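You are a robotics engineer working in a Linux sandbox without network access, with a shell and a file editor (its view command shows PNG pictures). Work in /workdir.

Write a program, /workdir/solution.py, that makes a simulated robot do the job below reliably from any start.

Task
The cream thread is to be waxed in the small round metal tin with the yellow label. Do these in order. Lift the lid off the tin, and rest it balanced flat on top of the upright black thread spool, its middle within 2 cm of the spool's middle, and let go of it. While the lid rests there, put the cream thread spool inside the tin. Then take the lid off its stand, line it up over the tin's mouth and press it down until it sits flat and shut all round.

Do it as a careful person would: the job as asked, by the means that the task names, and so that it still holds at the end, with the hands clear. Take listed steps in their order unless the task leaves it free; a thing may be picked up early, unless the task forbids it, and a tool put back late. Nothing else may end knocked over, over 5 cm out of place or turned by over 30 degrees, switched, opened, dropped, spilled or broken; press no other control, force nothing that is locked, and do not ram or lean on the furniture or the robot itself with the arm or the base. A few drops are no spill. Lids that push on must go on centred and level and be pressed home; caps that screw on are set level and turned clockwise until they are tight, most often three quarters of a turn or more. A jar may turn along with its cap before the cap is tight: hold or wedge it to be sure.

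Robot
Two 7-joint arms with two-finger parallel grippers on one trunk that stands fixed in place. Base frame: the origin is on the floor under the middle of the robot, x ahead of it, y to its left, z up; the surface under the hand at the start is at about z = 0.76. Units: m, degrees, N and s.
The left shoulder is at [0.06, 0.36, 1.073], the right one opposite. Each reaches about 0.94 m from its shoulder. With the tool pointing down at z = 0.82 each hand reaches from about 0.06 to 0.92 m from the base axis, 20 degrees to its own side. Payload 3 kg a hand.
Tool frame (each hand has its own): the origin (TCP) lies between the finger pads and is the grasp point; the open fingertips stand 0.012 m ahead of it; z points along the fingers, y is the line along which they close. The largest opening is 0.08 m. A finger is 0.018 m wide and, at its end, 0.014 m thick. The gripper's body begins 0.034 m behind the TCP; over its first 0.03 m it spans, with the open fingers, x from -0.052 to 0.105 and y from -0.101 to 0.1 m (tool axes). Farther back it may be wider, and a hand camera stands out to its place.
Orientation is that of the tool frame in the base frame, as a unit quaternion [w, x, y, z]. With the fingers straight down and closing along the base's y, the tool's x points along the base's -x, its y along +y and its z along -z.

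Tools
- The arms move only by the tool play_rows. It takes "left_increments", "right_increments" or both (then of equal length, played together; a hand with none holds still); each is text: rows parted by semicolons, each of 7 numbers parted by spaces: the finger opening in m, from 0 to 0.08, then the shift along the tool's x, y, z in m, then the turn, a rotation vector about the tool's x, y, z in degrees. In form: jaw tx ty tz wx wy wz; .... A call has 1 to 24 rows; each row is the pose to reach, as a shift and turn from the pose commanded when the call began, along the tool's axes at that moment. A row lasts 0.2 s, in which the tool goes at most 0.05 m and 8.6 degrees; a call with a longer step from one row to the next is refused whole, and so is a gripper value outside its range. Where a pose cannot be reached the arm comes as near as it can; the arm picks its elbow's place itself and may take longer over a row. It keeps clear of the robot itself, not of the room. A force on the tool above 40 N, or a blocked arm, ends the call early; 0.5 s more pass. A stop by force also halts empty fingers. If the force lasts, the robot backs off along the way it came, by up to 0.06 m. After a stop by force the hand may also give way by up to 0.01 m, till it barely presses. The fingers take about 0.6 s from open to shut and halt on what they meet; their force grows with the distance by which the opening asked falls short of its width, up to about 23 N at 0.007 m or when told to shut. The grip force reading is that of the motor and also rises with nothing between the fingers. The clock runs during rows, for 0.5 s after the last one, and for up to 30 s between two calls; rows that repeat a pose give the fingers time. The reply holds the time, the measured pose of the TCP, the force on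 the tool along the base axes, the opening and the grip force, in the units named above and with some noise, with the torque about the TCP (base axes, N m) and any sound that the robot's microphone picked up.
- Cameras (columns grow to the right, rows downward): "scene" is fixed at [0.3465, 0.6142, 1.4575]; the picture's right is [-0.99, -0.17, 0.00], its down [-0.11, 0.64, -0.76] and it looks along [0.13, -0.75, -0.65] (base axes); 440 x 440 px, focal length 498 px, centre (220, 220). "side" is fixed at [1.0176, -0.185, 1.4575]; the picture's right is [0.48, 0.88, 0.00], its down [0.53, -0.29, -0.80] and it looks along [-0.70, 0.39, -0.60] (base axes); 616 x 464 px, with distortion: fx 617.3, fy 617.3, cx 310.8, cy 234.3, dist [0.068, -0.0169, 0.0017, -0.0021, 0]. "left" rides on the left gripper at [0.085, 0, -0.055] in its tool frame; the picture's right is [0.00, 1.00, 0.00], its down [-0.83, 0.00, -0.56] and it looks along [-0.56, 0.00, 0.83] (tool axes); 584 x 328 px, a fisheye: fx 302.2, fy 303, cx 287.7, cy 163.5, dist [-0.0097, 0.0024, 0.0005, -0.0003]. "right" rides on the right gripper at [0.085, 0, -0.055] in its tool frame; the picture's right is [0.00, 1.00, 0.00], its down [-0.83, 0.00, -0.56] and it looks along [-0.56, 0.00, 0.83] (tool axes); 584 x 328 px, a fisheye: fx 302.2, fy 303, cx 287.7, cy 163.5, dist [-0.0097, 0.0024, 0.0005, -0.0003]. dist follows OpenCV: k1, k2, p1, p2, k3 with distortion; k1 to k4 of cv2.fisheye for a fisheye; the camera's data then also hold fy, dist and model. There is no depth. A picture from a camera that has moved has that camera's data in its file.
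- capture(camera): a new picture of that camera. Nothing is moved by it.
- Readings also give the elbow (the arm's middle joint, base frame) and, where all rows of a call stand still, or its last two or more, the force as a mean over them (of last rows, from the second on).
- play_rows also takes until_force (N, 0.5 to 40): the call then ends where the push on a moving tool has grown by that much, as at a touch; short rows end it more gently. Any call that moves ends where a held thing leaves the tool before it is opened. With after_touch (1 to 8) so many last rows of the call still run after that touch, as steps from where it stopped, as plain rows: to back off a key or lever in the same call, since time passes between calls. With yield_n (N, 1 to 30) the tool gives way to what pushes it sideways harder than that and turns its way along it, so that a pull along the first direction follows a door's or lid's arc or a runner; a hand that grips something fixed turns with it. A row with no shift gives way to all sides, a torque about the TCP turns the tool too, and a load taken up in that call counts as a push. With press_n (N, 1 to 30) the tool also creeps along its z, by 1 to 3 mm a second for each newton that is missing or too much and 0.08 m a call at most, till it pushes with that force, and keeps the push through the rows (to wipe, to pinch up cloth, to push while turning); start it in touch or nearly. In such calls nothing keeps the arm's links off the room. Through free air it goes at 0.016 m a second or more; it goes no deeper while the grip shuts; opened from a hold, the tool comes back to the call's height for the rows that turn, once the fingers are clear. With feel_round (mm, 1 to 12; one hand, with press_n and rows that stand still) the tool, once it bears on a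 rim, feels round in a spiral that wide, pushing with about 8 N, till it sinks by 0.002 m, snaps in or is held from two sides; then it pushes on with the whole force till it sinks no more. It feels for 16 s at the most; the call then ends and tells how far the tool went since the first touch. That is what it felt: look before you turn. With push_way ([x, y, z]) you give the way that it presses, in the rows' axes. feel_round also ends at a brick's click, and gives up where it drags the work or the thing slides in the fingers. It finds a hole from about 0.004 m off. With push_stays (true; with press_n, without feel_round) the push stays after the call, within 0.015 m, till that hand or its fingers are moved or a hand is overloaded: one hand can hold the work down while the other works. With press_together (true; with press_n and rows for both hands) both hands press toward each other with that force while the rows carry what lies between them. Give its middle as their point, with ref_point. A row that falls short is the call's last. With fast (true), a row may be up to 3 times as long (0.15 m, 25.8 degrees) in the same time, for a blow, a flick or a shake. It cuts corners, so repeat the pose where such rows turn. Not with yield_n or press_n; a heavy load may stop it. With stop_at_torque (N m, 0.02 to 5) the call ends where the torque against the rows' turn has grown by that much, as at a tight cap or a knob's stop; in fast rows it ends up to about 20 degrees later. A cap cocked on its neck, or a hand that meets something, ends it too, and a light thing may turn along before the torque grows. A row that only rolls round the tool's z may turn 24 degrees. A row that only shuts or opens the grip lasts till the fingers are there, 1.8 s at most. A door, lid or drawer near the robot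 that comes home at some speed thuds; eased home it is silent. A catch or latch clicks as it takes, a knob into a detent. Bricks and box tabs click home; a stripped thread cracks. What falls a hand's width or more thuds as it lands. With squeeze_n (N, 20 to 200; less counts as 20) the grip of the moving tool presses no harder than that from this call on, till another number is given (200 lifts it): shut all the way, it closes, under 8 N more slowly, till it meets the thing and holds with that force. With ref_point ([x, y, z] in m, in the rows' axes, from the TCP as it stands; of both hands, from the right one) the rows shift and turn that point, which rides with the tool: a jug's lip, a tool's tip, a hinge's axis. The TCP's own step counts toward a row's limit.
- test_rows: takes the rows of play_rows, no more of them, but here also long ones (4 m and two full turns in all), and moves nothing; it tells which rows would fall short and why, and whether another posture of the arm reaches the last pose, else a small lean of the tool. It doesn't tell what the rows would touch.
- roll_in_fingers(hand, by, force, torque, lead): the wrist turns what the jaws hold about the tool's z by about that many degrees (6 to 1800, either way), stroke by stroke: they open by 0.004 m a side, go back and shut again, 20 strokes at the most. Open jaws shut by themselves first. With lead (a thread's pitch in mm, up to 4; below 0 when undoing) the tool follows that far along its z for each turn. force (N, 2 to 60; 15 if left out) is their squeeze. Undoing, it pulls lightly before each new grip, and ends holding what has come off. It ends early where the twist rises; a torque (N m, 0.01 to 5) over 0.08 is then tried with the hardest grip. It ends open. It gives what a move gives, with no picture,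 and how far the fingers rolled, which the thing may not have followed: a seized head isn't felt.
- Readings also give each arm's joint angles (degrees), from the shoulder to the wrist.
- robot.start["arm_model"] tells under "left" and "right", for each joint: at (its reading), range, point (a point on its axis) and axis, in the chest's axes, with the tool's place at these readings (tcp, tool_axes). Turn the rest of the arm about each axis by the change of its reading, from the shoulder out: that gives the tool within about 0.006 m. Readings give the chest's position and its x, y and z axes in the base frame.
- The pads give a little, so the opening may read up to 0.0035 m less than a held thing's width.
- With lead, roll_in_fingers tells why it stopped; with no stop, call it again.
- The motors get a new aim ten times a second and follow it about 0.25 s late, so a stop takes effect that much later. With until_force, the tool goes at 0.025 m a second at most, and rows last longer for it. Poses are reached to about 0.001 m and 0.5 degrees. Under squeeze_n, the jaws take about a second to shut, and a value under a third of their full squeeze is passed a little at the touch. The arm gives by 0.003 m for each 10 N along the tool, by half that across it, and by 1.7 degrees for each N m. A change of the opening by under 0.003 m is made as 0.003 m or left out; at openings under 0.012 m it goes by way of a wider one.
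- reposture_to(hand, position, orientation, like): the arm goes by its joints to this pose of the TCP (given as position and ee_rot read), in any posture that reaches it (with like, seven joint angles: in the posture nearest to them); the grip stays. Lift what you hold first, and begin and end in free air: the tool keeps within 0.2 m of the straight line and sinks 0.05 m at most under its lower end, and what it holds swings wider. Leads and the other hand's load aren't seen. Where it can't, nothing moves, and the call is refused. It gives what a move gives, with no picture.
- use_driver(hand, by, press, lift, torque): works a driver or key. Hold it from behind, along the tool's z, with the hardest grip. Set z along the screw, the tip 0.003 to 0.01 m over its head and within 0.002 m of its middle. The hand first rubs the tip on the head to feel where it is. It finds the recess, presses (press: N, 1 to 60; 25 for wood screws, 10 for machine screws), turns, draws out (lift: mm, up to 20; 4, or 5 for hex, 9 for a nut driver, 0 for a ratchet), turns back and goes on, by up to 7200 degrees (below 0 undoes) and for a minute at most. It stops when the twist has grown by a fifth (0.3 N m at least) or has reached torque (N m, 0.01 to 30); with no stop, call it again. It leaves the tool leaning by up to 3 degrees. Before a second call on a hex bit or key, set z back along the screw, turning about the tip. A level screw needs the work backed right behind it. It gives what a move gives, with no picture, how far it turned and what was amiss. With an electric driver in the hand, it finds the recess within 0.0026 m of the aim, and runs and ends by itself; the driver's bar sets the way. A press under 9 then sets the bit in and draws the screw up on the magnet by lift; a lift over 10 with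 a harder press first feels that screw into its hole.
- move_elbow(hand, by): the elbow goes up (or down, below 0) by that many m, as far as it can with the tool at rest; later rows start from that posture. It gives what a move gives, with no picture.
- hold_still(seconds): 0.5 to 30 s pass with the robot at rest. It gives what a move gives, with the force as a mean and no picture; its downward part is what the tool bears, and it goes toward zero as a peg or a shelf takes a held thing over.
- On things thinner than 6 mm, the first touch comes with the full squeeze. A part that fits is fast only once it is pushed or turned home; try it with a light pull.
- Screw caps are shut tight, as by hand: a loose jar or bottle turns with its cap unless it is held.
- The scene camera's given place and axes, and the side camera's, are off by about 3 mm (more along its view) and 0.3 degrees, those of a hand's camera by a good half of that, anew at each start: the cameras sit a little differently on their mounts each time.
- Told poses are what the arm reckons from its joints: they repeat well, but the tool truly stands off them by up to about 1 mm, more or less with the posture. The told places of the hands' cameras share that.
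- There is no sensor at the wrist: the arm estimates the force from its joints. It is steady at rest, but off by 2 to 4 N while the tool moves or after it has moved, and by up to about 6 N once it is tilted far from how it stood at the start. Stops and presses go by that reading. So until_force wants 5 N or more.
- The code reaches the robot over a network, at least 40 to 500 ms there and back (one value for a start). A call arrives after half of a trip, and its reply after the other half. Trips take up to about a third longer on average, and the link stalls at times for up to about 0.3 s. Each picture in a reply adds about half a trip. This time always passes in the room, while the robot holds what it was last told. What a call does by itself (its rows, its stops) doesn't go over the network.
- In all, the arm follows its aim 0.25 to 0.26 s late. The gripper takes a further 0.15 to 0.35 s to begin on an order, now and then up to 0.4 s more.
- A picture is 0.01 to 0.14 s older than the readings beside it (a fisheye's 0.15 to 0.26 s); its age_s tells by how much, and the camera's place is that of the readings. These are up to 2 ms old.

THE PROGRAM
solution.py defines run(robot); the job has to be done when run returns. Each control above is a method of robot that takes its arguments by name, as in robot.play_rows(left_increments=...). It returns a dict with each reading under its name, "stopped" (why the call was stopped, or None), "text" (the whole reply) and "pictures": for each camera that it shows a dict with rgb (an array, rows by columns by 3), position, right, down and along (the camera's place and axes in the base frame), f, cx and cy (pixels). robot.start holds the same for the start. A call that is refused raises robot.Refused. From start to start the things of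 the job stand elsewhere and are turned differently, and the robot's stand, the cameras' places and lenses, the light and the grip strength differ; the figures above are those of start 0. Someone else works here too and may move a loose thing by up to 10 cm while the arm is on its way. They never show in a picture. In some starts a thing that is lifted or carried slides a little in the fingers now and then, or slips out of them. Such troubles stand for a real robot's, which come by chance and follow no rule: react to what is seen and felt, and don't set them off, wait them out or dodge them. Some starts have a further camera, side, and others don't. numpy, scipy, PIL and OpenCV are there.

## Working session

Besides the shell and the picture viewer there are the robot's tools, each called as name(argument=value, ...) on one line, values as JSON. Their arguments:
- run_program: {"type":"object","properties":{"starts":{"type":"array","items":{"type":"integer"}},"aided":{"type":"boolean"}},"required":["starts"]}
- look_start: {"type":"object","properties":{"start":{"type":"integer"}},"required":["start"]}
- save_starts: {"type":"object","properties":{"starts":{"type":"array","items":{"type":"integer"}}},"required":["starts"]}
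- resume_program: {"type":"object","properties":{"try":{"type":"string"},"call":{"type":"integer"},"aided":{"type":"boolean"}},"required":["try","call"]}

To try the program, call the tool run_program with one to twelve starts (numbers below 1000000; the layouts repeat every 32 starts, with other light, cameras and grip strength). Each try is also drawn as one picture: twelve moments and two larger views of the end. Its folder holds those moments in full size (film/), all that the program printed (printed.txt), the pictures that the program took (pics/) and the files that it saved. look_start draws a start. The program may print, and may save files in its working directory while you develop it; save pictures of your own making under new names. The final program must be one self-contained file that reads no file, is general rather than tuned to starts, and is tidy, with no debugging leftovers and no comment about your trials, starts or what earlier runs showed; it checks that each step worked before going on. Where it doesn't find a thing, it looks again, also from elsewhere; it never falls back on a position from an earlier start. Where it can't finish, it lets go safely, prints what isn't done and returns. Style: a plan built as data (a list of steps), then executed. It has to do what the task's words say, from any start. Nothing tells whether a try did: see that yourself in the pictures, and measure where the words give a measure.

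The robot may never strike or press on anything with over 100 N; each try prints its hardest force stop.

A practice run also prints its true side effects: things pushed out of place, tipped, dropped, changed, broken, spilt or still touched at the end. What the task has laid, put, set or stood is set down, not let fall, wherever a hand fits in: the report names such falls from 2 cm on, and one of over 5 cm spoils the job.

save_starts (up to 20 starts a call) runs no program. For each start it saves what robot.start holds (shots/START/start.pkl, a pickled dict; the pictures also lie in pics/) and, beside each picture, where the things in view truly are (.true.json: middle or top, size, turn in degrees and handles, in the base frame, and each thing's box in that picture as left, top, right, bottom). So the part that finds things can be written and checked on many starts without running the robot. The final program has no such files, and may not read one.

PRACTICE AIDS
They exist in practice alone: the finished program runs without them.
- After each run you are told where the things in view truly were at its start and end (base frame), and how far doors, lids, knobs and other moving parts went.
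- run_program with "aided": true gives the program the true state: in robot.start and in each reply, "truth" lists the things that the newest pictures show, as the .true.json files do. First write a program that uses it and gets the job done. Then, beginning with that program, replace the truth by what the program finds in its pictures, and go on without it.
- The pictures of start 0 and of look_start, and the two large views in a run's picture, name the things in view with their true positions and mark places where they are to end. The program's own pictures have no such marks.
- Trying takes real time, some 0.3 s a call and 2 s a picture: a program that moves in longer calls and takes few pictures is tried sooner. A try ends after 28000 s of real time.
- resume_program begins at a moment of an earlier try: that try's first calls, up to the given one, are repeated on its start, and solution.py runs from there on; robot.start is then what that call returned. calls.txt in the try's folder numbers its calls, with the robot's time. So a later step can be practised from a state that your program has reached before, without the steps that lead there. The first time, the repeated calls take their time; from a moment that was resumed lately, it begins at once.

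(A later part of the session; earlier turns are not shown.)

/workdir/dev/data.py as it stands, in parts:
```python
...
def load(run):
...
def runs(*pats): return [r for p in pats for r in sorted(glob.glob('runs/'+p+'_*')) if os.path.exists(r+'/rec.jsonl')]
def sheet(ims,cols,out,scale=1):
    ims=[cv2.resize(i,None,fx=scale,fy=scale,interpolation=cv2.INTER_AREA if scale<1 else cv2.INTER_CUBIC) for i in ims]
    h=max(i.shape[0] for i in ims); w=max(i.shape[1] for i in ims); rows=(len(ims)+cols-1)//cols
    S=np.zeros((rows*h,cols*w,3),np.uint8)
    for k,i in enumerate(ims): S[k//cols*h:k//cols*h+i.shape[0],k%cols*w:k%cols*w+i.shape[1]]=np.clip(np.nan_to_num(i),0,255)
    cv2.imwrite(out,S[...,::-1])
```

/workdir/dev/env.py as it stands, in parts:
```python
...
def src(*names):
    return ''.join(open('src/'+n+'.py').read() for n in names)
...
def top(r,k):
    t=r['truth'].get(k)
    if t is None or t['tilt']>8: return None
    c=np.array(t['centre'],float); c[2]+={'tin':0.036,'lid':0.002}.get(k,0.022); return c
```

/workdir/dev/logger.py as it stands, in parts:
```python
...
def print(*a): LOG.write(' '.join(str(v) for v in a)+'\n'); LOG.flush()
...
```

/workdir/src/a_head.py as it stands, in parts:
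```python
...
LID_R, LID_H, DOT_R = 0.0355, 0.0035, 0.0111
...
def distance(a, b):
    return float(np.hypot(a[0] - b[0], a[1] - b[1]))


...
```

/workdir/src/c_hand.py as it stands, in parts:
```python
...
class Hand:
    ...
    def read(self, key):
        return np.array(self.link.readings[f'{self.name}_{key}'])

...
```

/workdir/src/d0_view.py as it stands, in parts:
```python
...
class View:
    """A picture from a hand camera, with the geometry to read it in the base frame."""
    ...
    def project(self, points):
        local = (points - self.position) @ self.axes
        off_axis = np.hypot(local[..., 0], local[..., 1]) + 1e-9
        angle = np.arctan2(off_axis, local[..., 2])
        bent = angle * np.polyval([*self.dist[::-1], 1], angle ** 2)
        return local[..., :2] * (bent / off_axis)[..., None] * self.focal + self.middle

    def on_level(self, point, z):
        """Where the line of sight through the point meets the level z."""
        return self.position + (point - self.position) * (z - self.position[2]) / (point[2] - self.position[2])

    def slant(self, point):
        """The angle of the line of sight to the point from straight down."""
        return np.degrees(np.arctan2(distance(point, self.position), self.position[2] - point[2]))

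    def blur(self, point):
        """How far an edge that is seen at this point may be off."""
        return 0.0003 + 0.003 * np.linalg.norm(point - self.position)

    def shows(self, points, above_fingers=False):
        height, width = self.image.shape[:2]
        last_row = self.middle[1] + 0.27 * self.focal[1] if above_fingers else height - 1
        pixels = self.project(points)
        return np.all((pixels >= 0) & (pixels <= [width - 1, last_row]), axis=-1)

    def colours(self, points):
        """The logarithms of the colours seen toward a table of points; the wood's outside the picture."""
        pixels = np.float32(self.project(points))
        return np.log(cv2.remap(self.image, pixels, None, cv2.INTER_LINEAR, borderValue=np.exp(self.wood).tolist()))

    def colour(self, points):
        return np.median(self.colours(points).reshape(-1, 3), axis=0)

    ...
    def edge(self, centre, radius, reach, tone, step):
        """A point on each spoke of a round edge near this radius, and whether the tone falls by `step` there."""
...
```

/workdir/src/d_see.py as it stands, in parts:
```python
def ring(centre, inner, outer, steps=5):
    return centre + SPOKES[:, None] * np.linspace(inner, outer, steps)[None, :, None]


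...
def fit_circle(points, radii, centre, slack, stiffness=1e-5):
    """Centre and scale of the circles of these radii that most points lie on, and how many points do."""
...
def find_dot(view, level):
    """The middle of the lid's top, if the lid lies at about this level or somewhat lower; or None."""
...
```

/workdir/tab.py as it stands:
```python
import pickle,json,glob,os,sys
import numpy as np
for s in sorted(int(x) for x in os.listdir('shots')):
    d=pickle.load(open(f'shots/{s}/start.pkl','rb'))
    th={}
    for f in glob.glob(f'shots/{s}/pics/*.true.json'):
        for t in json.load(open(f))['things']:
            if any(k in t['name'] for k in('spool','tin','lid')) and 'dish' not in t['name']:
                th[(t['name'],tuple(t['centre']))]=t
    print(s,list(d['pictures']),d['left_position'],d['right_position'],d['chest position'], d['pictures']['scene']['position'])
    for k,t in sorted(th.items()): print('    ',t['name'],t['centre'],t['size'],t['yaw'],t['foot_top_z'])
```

```bash
cd /workdir && cat dev/data.py dev/env.py dev/evalsee.py recs.py mont.py; python tab.py 2>/dev/null | head -40; ls runs | tail -20
```

```text
import json,glob,os,cv2,numpy as np
def load(run):
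    recs=[json.loads(l) for l in open(run+'/rec.jsonl')]
    files=sorted((f for f in glob.glob(run+'/pics/*.json') if not os.path.basename(f).startswith('000_') and not f.endswith('true.json')),key=lambda f:int(os.path.basename(f).split('_')[0]))
    out=[]
    for r,f in zip(recs,files):
        p=json.load(open(f)); 
        assert np.allclose(p['position'],r['cam'],atol=2e-4),(f,)
        p['rgb']=cv2.imread(f[:-5]+'.png')[...,::-1].copy(); r['file']=f[:-5]+'.png'; r['pic']=p; r['run']=os.path.basename(run); out.append(r)
    return out
def runs(*pats): return [r for p in pats for r in sorted(glob.glob('runs/'+p+'_*')) if os.path.exists(r+'/rec.jsonl')]
def sheet(ims,cols,out,scale=1):
    ims=[cv2.resize(i,None,fx=scale,fy=scale,interpolation=cv2.INTER_AREA if scale<1 else cv2.INTER_CUBIC) for i in ims]
    h=max(i.shape[0] for i in ims); w=max(i.shape[1] for i in ims); rows=(len(ims)+cols-1)//cols
    S=np.zeros((rows*h,cols*w,3),np.uint8)
    for k,i in enumerate(ims): S[k//cols*h:k//cols*h+i.shape[0],k%cols*w:k%cols*w+i.shape[1]]=np.clip(np.nan_to_num(i),0,255)
    cv2.imwrite(out,S[...,::-1])
import sys,time; sys.path.insert(0,'dev'); from data import *
def src(*names):
    return ''.join(open('src/'+n+'.py').read() for n in names)
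np.set_printoptions(precision=3,suppress=True,linewidth=170)
def top(r,k):
    t=r['truth'].get(k)
    if t is None or t['tilt']>8: return None
    c=np.array(t['centre'],float); c[2]+={'tin':0.036,'lid':0.002}.get(k,0.022); return c
exec(open('dev/env.py').read()); exec(src('a_head','d0_view','d_see'))
import collections
DBG=[]
def check(D,verbose=True):
    E=collections.defaultdict(list); T=[]; bad=[]
    for r in D:
        v=View(r['pic'],None if r.get('mount') is None else np.array(r['mount'])); DBG.clear(); t=time.time(); f=find_things(v,0.76); T.append(time.time()-t)
        l=top(r,'lid'); tin=top(r,'tin')
        for k in ('lid','tin','black','cream','brown'):
            p=top(r,k); vis=False
            if p is not None:
                u=v.project(p); vis=25<u[0]<559 and 25<u[1]<235 and distance(p,v.position)<0.45 and v.slant(p)<60
                if k=='black' and l is not None and distance(l,p)<0.04: vis=False
                if k=='cream' and tin is not None and distance(tin,p)<0.03: vis=False
                if r['carry'] and k in('lid','cream') and distance(p,r['pos'])<0.02: vis=False
            if k in f and not (k=='brown' and p is None):
                if p is None or distance(p,f[k])>0.012 or abs(p[2]-f[k][2])>0.01: bad.append((r,'FALSE '+k,f[k],p,list(DBG)))
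                else: E[k].append(f[k]-p)
            elif vis: bad.append((r,'miss '+k,None,p,list(DBG)))
    print('time',np.mean(T),np.max(T))
    for k,e in E.items(): e=np.array(e)*1000; print(k,len(e),'mean',e.mean(0),'sd',e.std(0),'max',np.abs(e).max(0))
    print(collections.Counter(b[1] for b in bad))
    return bad
def show(bad,n=12,cols=3):
    ims=[]
    for r,what,f,p,dbg in bad[:n]:
        v=View(r['pic'],None); im=r['pic']['rgb'].copy(); q=f if f is not None else p
        u=v.project(q); cv2.circle(im,(int(u[0]),int(u[1])),25,(0,255,0),1); cv2.putText(im,'%d %s'%(len(ims),what),(5,15),0,0.5,(0,255,0)); print(len(ims),r['file'],what,q,[d for d in dbg if distance(d[1],q)<0.02]); ims.append(im)
    if ims: sheet(ims,cols,'m.png',0.85)
if __name__=='__main__':
    D=[r for x in runs(*sys.argv[1].split(',')) for r in load(x)]
    bad=check(D); pat=sys.argv[2] if len(sys.argv)>2 else ''
    show([b for b in bad if pat in b[1]])
import json,sys
for l in open(sys.argv[1]+'/rec.jsonl'):
    r=json.loads(l)
    if len(sys.argv)>2 and not float(sys.argv[2])<=r['t']<=float(sys.argv[3]): continue
    print('%.0f'%r['t'],r['hand'][0],'/'.join(r['tags'][-2:]),[round(v,4) for v in r['pos']],r['gap'],' '.join('%s%s/%s'%(k[:3],str(t['centre']).replace(' ',''),t['tilt']) for k,t in r['truth'].items() if k!='brown'))
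import sys,cv2,numpy as np
out=sys.argv[1]; cols=int(sys.argv[2]); sc=float(sys.argv[3]); fs=sys.argv[4:]
ims=[]
for f in fs:
    i=cv2.imread(f); i=cv2.resize(i,None,fx=sc,fy=sc,interpolation=cv2.INTER_CUBIC if sc>1 else cv2.INTER_AREA)
    cv2.putText(i,'/'.join(f.replace('runs/','').replace('/pics','').split('/')[-2:])[:-4],(3,14),0,0.45,(0,255,0),1); ims.append(i)
H=max(i.shape[0] for i in ims); W=max(i.shape[1] for i in ims)
rows=(len(ims)+cols-1)//cols
M=np.zeros((H*rows,W*cols,3),np.uint8)
for k,i in enumerate(ims): M[k//cols*H:k//cols*H+i.shape[0],k%cols*W:k%cols*W+i.shape[1]]=i
cv2.imwrite(out,M)
0 ['scene', 'right', 'left', 'side'] [0.6153, 0.2493, 1.0435] [0.6287, -0.2689, 1.0455] [-0.0, -0.0001, 1.0729] [0.3465 0.6142 1.4575]
     lid [0.462, 0.019, 0.833] [0.071, 0.071, 0.004] -79.0 [0.832, 0.835]
     small wax polish tin [0.462, 0.019, 0.795] [0.072, 0.072, 0.071] -79.0 [0.76, 0.831]
     thread spool [0.451, 0.139, 0.781] [0.028, 0.028, 0.043] 149.0 [0.76, 0.803]
     thread spool [0.457, -0.058, 0.781] [0.028, 0.028, 0.043] -164.0 [0.76, 0.803]
1 ['scene', 'right', 'left', 'side'] [0.4089, 0.0367, 1.107] [0.4693, -0.5166, 1.1457] [-0.0001, -0.0, 1.073] [ 0.8337 -0.1815  1.6271]
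     lid [0.38, -0.211, 0.833] [0.071, 0.071, 0.004] -99.0 [0.832, 0.835]
     small wax polish tin [0.38, -0.211, 0.795] [0.072, 0.072, 0.071] -99.0 [0.76, 0.831]
     thread spool [0.34, 0.25, 0.781] [0.028, 0.028, 0.043] -90.0 [0.76, 0.803]
     thread spool [0.357, 0.024, 0.781] [0.028, 0.028, 0.043] 55.0 [0.76, 0.803]
     thread spool [0.45, -0.117, 0.781] [0.028, 0.028, 0.043] 77.0 [0.76, 0.803]
2 ['scene', 'right', 'left', 'side'] [0.6342, 0.1093, 1.0612] [0.5253, -0.3862, 1.1119] [0.0001, -0.0, 1.073] [ 0.2576 -0.8019  1.3867]
     lid [0.277, -0.112, 0.833] [0.071, 0.071, 0.004] -89.0 [0.832, 0.835]
     small wax polish tin [0.277, -0.112, 0.795] [0.072, 0.072, 0.071] -89.0 [0.76, 0.831]
     thread spool [0.382, -0.312, 0.781] [0.028, 0.028, 0.043] 102.0 [0.76, 0.803]
     thread spool [0.451, 0.163, 0.781] [0.028, 0.028, 0.043] 136.0 [0.76, 0.803]
3 ['scene', 'right', 'left', 'side'] [0.6502, 0.2336, 1.0458] [0.5239, -0.2545, 1.1005] [-0.0, 0.0001, 1.073] [ 0.9959 -0.2472  1.4622]
     lid [0.373, -0.031, 0.833] [0.071, 0.071, 0.004] 86.0 [0.832, 0.835]
     small wax polish tin [0.373, -0.031, 0.795] [0.072, 0.072, 0.071] 86.0 [0.76, 0.831]
     thread spool [0.468, -0.15, 0.781] [0.028, 0.028, 0.043] 6.0 [0.76, 0.803]
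     thread spool [0.489, 0.133, 0.781] [0.028, 0.028, 0.043] -133.0 [0.76, 0.803]
4 ['scene', 'right', 'left', 'side'] [0.6442, 0.2703, 1.0773] [0.525, -0.1519, 1.0593] [0.0001, -0.0001, 1.0731] [ 0.9474 -0.2329  1.4592]
     lid [0.44, 0.01, 0.833] [0.071, 0.071, 0.004] -179.0 [0.832, 0.835]
     small wax polish tin [0.44, 0.01, 0.795] [0.072, 0.072, 0.071] -179.0 [0.76, 0.831]
     thread spool [0.54, 0.3, 0.781] [0.028, 0.028, 0.043] -90.0 [0.76, 0.803]
     thread spool [0.562, -0.132, 0.781] [0.028, 0.028, 0.043] -9.0 [0.76, 0.803]
     thread spool [0.654, 0.167, 0.781] [0.028, 0.028, 0.043] -104.0 [0.76, 0.803]
5 ['scene', 'right', 'left', 'side'] [0.5997, 0.1564, 1.0829] [0.4117, -0.3681, 1.0729] [-0.0, 0.0, 1.0731] [ 0.8437 -0.0649  1.6358]
     lid [0.419, -0.105, 0.833] [0.071, 0.071, 0.004] -47.0 [0.832, 0.835]
     small wax polish tin [0.419, -0.105, 0.795] [0.072, 0.072, 0.071] -47.0 [0.76, 0.831]
     thread spool [0.368, 0.053, 0.781] [0.028, 0.028, 0.043] -98.0 [0.76, 0.803]
     thread spool [0.409, -0.239, 0.781] [0.028, 0.028, 0.043] -76.0 [0.76, 0.803]
6 ['scene', 'right', 'left', 'side'] [0.5786, 0.3614, 1.0484] [0.6458, -0.1166, 1.1442] [-0.0001, 0.0, 1.0729] [ 0.6651 -0.4878  1.482 ]
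     lid [0.412, 0.071, 0.833] [0.071, 0.071, 0.004] -17.0 [0.832, 0.835]
     small wax polish tin [0.412, 0.071, 0.795] [0.072, 0.072, 0.071] -17.0 [0.76, 0.831]
     thread spool [0.36, -0.078, 0.781] [0.028, 0.028, 0.043] 108.0 [0.76, 0.803]
     thread spool [0.372, 0.26, 0.781] [0.028, 0.028, 0.043] -115.0 [0.76, 0.803]
     tiny grey feather [0.687, 0.326, 0.76] [0.017, 0.008, 0.001] 52.0 [0.76, 0.761]
7 ['scene', 'right', 'left', 'side'] [0.5608, 0.1847, 1.1476] [0.5924, -0.3386, 1.0946] [0.0, -0.0002, 1.073] [ 0.1913 -0.7399  1.3952]
     lid [0.437, -0.074, 0.833] [0.071, 0.071, 0.004] -6.0 [0.832, 0.835]
018_start0
018_start15
018_start3
018_start6
019_start3
020_start3
021_start3
022_start19
022_start3
023_start19
023_start3
024_start0
024_start10
024_start15
024_start18
024_start5
024_start8
025_start15
026_start10
027_start19
```

```bash
cd /workdir && python mont.py m.png 2 1 start0/pics/000_scene.png start0/pics/000_side.png start0/pics/000_left.png start0/pics/000_right.png; cat dev/stub.py; python - <<'E'
import json,glob,pickle
import numpy as np
for s in range(20):
    st=pickle.load(open(f'shots/{s}/start.pkl','rb'))
    things={}
    for f in glob.glob(f'shots/{s}/**/*.true.json',recursive=True):
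        t=json.load(open(f)); t=t if isinstance(t,list) else t.get('things',t)
        for x in t: things[(x['name'],tuple(np.round(x['centre'],2)))]=x
    print(s,[(k[0][:6],k[1][:2]) for k in things if k[0][:3] in('sma','thr')])
E
```

```text
SWEEPS=[[(0.32,0.18,1.0,0),(0.52,0.18,1.0,0),(0.70,0.18,1.0,0)]]
_V=View
class View(_V):
    def __init__(s,pic,hand): _V.__init__(s,pic); s.truth=pic['truth']; s.hand=hand
def fit_mount(views,spot): return np.zeros(6)
def find_things(view,table):
    out={}
    for k,t in view.truth.items():
        p=at(t['centre'],t['centre'][2]+t['size'][2]/2); u,v=view.project(p)
        if 20<u<564 and 10<v<310: out[k]=p
    for k in out:
        if k=='tin': out[k][2]=table+TIN_H
        elif k!='lid' and abs(out[k][2]-0.803)<0.003: out[k][2]=table+SPOOL_H
    return out
0 [('small ', (np.float64(0.46), np.float64(0.02))), ('thread', (np.float64(0.45), np.float64(0.14))), ('thread', (np.float64(0.46), np.float64(-0.06)))]
1 [('small ', (np.float64(0.38), np.float64(-0.21))), ('thread', (np.float64(0.36), np.float64(0.02))), ('thread', (np.float64(0.45), np.float64(-0.12))), ('thread', (np.float64(0.34), np.float64(0.25)))]
2 [('small ', (np.float64(0.28), np.float64(-0.11))), ('thread', (np.float64(0.45), np.float64(0.16))), ('thread', (np.float64(0.38), np.float64(-0.31))), ('small ', (np.float64(0.71), np.float64(0.23))), ('small ', (np.float64(0.69), np.float64(0.25)))]
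3 [('small ', (np.float64(0.37), np.float64(-0.03))), ('thread', (np.float64(0.49), np.float64(0.13))), ('thread', (np.float64(0.47), np.float64(-0.15))), ('small ', (np.float64(0.76), np.float64(0.28))), ('small ', (np.float64(0.74), np.float64(0.3))), ('small ', (np.float64(0.76), np.float64(0.3)))]
4 [('small ', (np.float64(0.44), np.float64(0.01))), ('thread', (np.float64(0.65), np.float64(0.17))), ('thread', (np.float64(0.56), np.float64(-0.13))), ('thread', (np.float64(0.54), np.float64(0.3))), ('small ', (np.float64(0.81), np.float64(0.42)))]
5 [('small ', (np.float64(0.42), np.float64(-0.1))), ('thread', (np.float64(0.37), np.float64(0.05))), ('thread', (np.float64(0.41), np.float64(-0.24)))]
6 [('small ', (np.float64(0.41), np.float64(0.07))), ('thread', (np.float64(0.37), np.float64(0.26))), ('thread', (np.float64(0.36), np.float64(-0.08))), ('small ', (np.float64(0.69), np.float64(0.35))), ('small ', (np.float64(0.61), np.float64(0.48)))]
7 [('small ', (np.float64(0.44), np.float64(-0.07))), ('thread', (np.float64(0.41), np.float64(0.16))), ('thread', (np.float64(0.39), np.float64(-0.26)))]
8 [('small ', (np.float64(0.36), np.float64(-0.01))), ('thread', (np.float64(0.43), np.float64(0.22))), ('thread', (np.float64(0.47), np.float64(-0.18)))]
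9 [('small ', (np.float64(0.43), np.float64(0.0))), ('thread', (np.float64(0.37), np.float64(0.18))), ('thread', (np.float64(0.43), np.float64(-0.16)))]
10 [('small ', (np.float64(0.31), np.float64(-0.06))), ('thread', (np.float64(0.36), np.float64(0.16))), ('thread', (np.float64(0.4), np.float64(-0.01)))]
11 [('small ', (np.float64(0.37), np.float64(-0.05))), ('thread', (np.float64(0.44), np.float64(0.16))), ('thread', (np.float64(0.37), np.float64(-0.18)))]
12 [('small ', (np.float64(0.29), np.float64(0.01))), ('thread', (np.float64(0.5), np.float64(0.14))), ('thread', (np.float64(0.44), np.float64(0.04))), ('thread', (np.float64(0.39), np.float64(0.35)))]
13 [('small ', (np.float64(0.32), np.float64(-0.1))), ('thread', (np.float64(0.42), np.float64(0.2))), ('thread', (np.float64(0.44), np.float64(-0.12)))]
14 [('small ', (np.float64(0.44), np.float64(-0.07))), ('thread', (np.float64(0.45), np.float64(0.27))), ('thread', (np.float64(0.45), np.float64(-0.22))), ('thread', (np.float64(0.39), np.float64(0.3)))]
15 [('small ', (np.float64(0.66), np.float64(-0.18))), ('thread', (np.float64(0.8), np.float64(0.28))), ('thread', (np.float64(0.78), np.float64(-0.01))), ('thread', (np.float64(0.69), np.float64(0.35)))]
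16 [('small ', (np.float64(0.55), np.float64(-0.18))), ('thread', (np.float64(0.57), np.float64(0.18))), ('thread', (np.float64(0.63), np.float64(-0.16))), ('thread', (np.float64(0.54), np.float64(0.3)))]
17 [('small ', (np.float64(0.36), np.float64(-0.15))), ('thread', (np.float64(0.36), np.float64(0.2))), ('thread', (np.float64(0.46), np.float64(-0.15))), ('thread', (np.float64(0.34), np.float64(0.3)))]
18 [('small ', (np.float64(0.42), np.float64(-0.07))), ('thread', (np.float64(0.39), np.float64(0.09))), ('thread', (np.float64(0.39), np.float64(0.0))), ('small ', (np.float64(0.69), np.float64(0.25))), ('small ', (np.float64(0.71), np.float64(0.23))), ('small ', (np.float64(0.71), np.float64(0.25)))]
19 [('small ', (np.float64(0.7), np.float64(-0.08))), ('thread', (np.float64(0.85), np.float64(0.08))), ('thread', (np.float64(0.82), np.float64(-0.13))), ('thread', (np.float64(0.79), np.float64(0.25)))]
```

View /workdir/m.png

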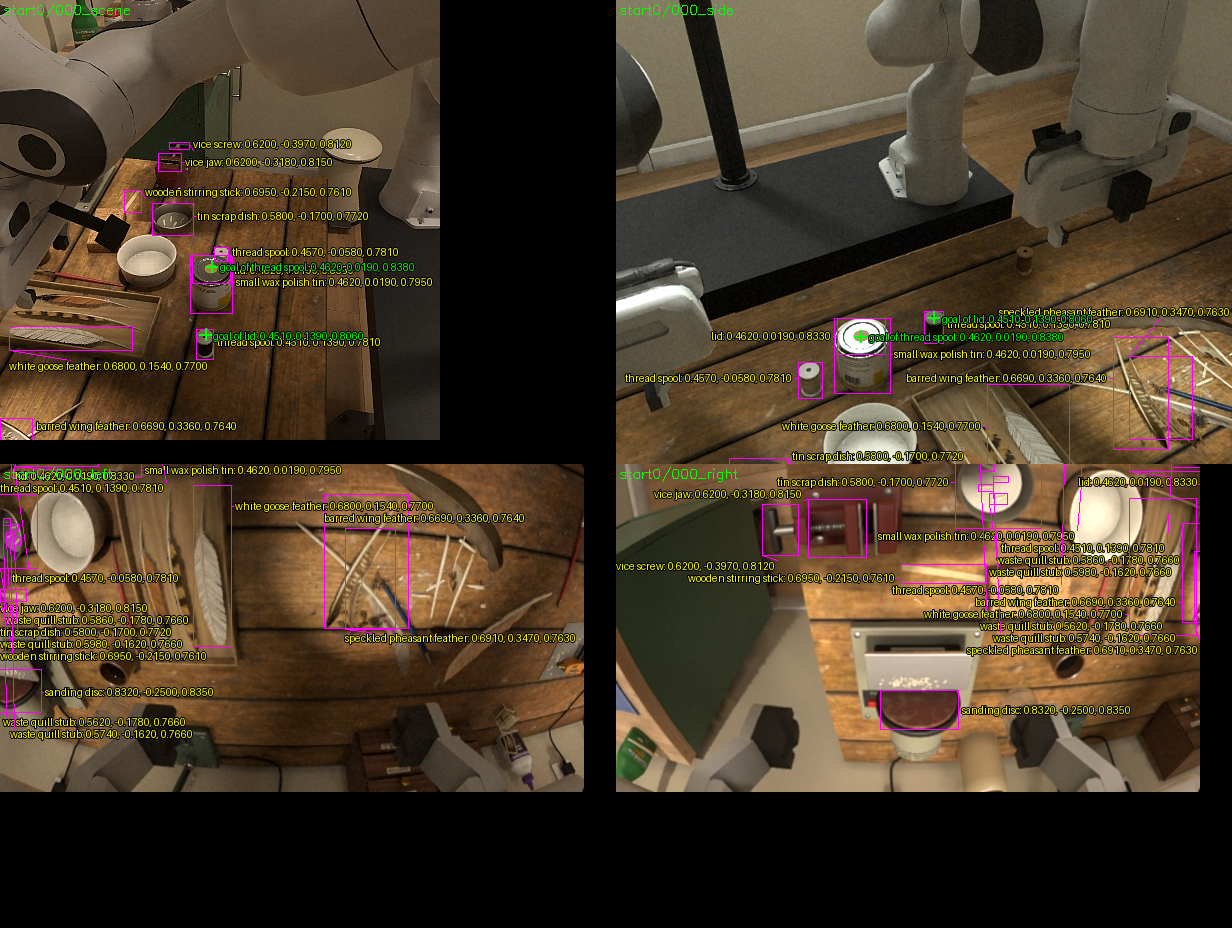

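```bash
cd /workdir && cat > dev/dotz.py <<'E'
exec(open('dev/env.py').read()); exec(src('a_head','d0_view','d_see'))
D=[r for x in runs(*sys.argv[1].split(',')) for r in load(x)]
rows=[]
for r in D:
    v=View(r['pic'],None if r.get('mount') is None else np.array(r['mount'])); l=top(r,'lid')
    d=find_dot(v,0.813)
    if d is None: continue
    ok=l is not None and distance(v.on_level(d,l[2]),l)<0.012
    rng=np.linalg.norm(d-v.position)
    if ok: rows.append((rng,d[2]-l[2],v.slant(d),r['carry']))
    else: print('false',r['file'],d,round(rng,3),round(v.slant(d)))
rows=np.array(rows)
for a,b in ((0,.12),(.12,.16),(.16,.2),(.2,.25),(.25,.3),(.3,.4),(.4,1)):
    m=(rows[:,0]>=a)&(rows[:,0]<b)&(rows[:,3]==0)
    if m.any(): print(a,b,m.sum(),'dz mean %.4f sd %.4f min %.4f max %.4f'%(rows[m,1].mean(),rows[m,1].std(),rows[m,1].min(),rows[m,1].max()))
E
OMP_NUM_THREADS=1 python dev/dotz.py 023,024
```

```text
false runs/024_start0/pics/004_left.png [ 0.719 -0.056  0.62 ] 0.694 49
false runs/024_start0/pics/137_left.png [ 0.733 -0.077  0.72 ] 0.41 46
false runs/024_start0/pics/170_left.png [ 0.768 -0.074  0.743] 0.42 63
false runs/024_start0/pics/193_left.png [ 0.651 -0.042  0.807] 0.343 55
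false runs/024_start10/pics/125_right.png [ 0.669 -0.162  0.758] 0.57 64
false runs/024_start15/pics/011_left.png [1.135 0.097 0.678] 0.646 53
false runs/024_start5/pics/011_left.png [1.228 0.777 0.685] 0.93 65
0 0.12 8 dz mean -0.0017 sd 0.0016 min -0.0046 max 0.0006
0.12 0.16 67 dz mean -0.0019 sd 0.0013 min -0.0048 max 0.0019
0.16 0.2 55 dz mean -0.0019 sd 0.0016 min -0.0053 max 0.0018
0.2 0.25 20 dz mean -0.0032 sd 0.0019 min -0.0072 max 0.0012
0.25 0.3 2 dz mean -0.0033 sd 0.0020 min -0.0053 max -0.0013
0.3 0.4 11 dz mean 0.0001 sd 0.0030 min -0.0035 max 0.0063
0.4 1 2 dz mean 0.0002 sd 0.0009 min -0.0006 max 0.0011
```

```bash
cd /workdir && cat > dev/dotf.py <<'E'
exec(open('dev/env.py').read()); exec(src('a_head','d0_view','d_see'))
D=[r for x in runs(*sys.argv[1].split(',')) for r in load(x)]
ims=[];G=[]
def feats(v,c):
    pts,sharp=v.edge(c,DOT_R,0.002,WARMTH+YELLOW,0.15)
    _,s,n=fit_circle(pts[sharp],DOT_R,c,v.blur(c))
    dot=v.colour(ring(c,0,0.007)); metal=ring(c,0.014,0.028); m=v.colours(metal)
    return np.array([n,np.mean((dot-m)@WARMTH>0.2),(dot-v.colour(metal))@YELLOW,(dot-v.colour(metal))@WARMTH,(v.wood-v.colour(metal))@WARMTH,(dot-v.wood)@YELLOW,(dot-v.wood)@WARMTH,np.ptp(np.percentile(v.colours(ring(c,0,0.008))@WARMTH,[5,95])),np.ptp(np.percentile(m@WARMTH,[5,95])),np.mean(v.shows(metal,True))])
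for r in D:
    v=View(r['pic'],None if r.get('mount') is None else np.array(r['mount'])); l=top(r,'lid')
    d=find_dot(v,0.813)
    if d is None: continue
    ok=l is not None and distance(v.on_level(d,l[2]),l)<0.012
    if ok: G.append(feats(v,d))
    else:
        print(feats(v,d)); u=v.project(d); im=cv2.getRectSubPix(r['pic']['rgb'],(100,100),(float(u[0]),float(u[1]))); ims.append(im)
print('good'); print(np.percentile(G,[0,2,50,98,100],axis=0))
if ims: sheet(ims,4,'m.png',2.5)
E
OMP_NUM_THREADS=1 python dev/dotf.py 023,024
```

```text
[60.     0.92   0.254  0.663  0.016  0.214  0.648  0.538  0.851  0.   ]
[41.     0.893  0.214  0.798 -0.083  0.268  0.881  0.589  1.353  1.   ]
[42.     0.927  0.207  0.742  0.045  0.061  0.697  0.487  1.08   0.   ]
[42.     0.953  0.451  0.935  0.355  0.121  0.58   0.863  0.979  0.   ]
[52.     0.937  0.347  1.065  0.344  0.214  0.721  0.454  1.221  0.   ]
[46.     0.907  0.233  0.429  0.182  0.183  0.247  0.592  0.449  0.   ]
[55.     0.947  0.212  0.634 -0.202  0.16   0.836  0.693  1.107  0.   ]
good
[[43.     0.95   0.3    0.441  0.31   0.163 -0.125  0.021  0.058  0.   ]
 [49.8    1.     0.322  0.446  0.337  0.221 -0.085  0.025  0.064  0.307]
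 [60.     1.     0.373  0.514  0.467  0.273  0.059  0.053  0.124  1.   ]
 [60.     1.     0.41   0.607  0.61   0.355  0.193  0.151  0.302  1.   ]
 [60.     1.     0.433  0.716  0.663  0.377  0.257  0.439  0.574  1.   ]]
```

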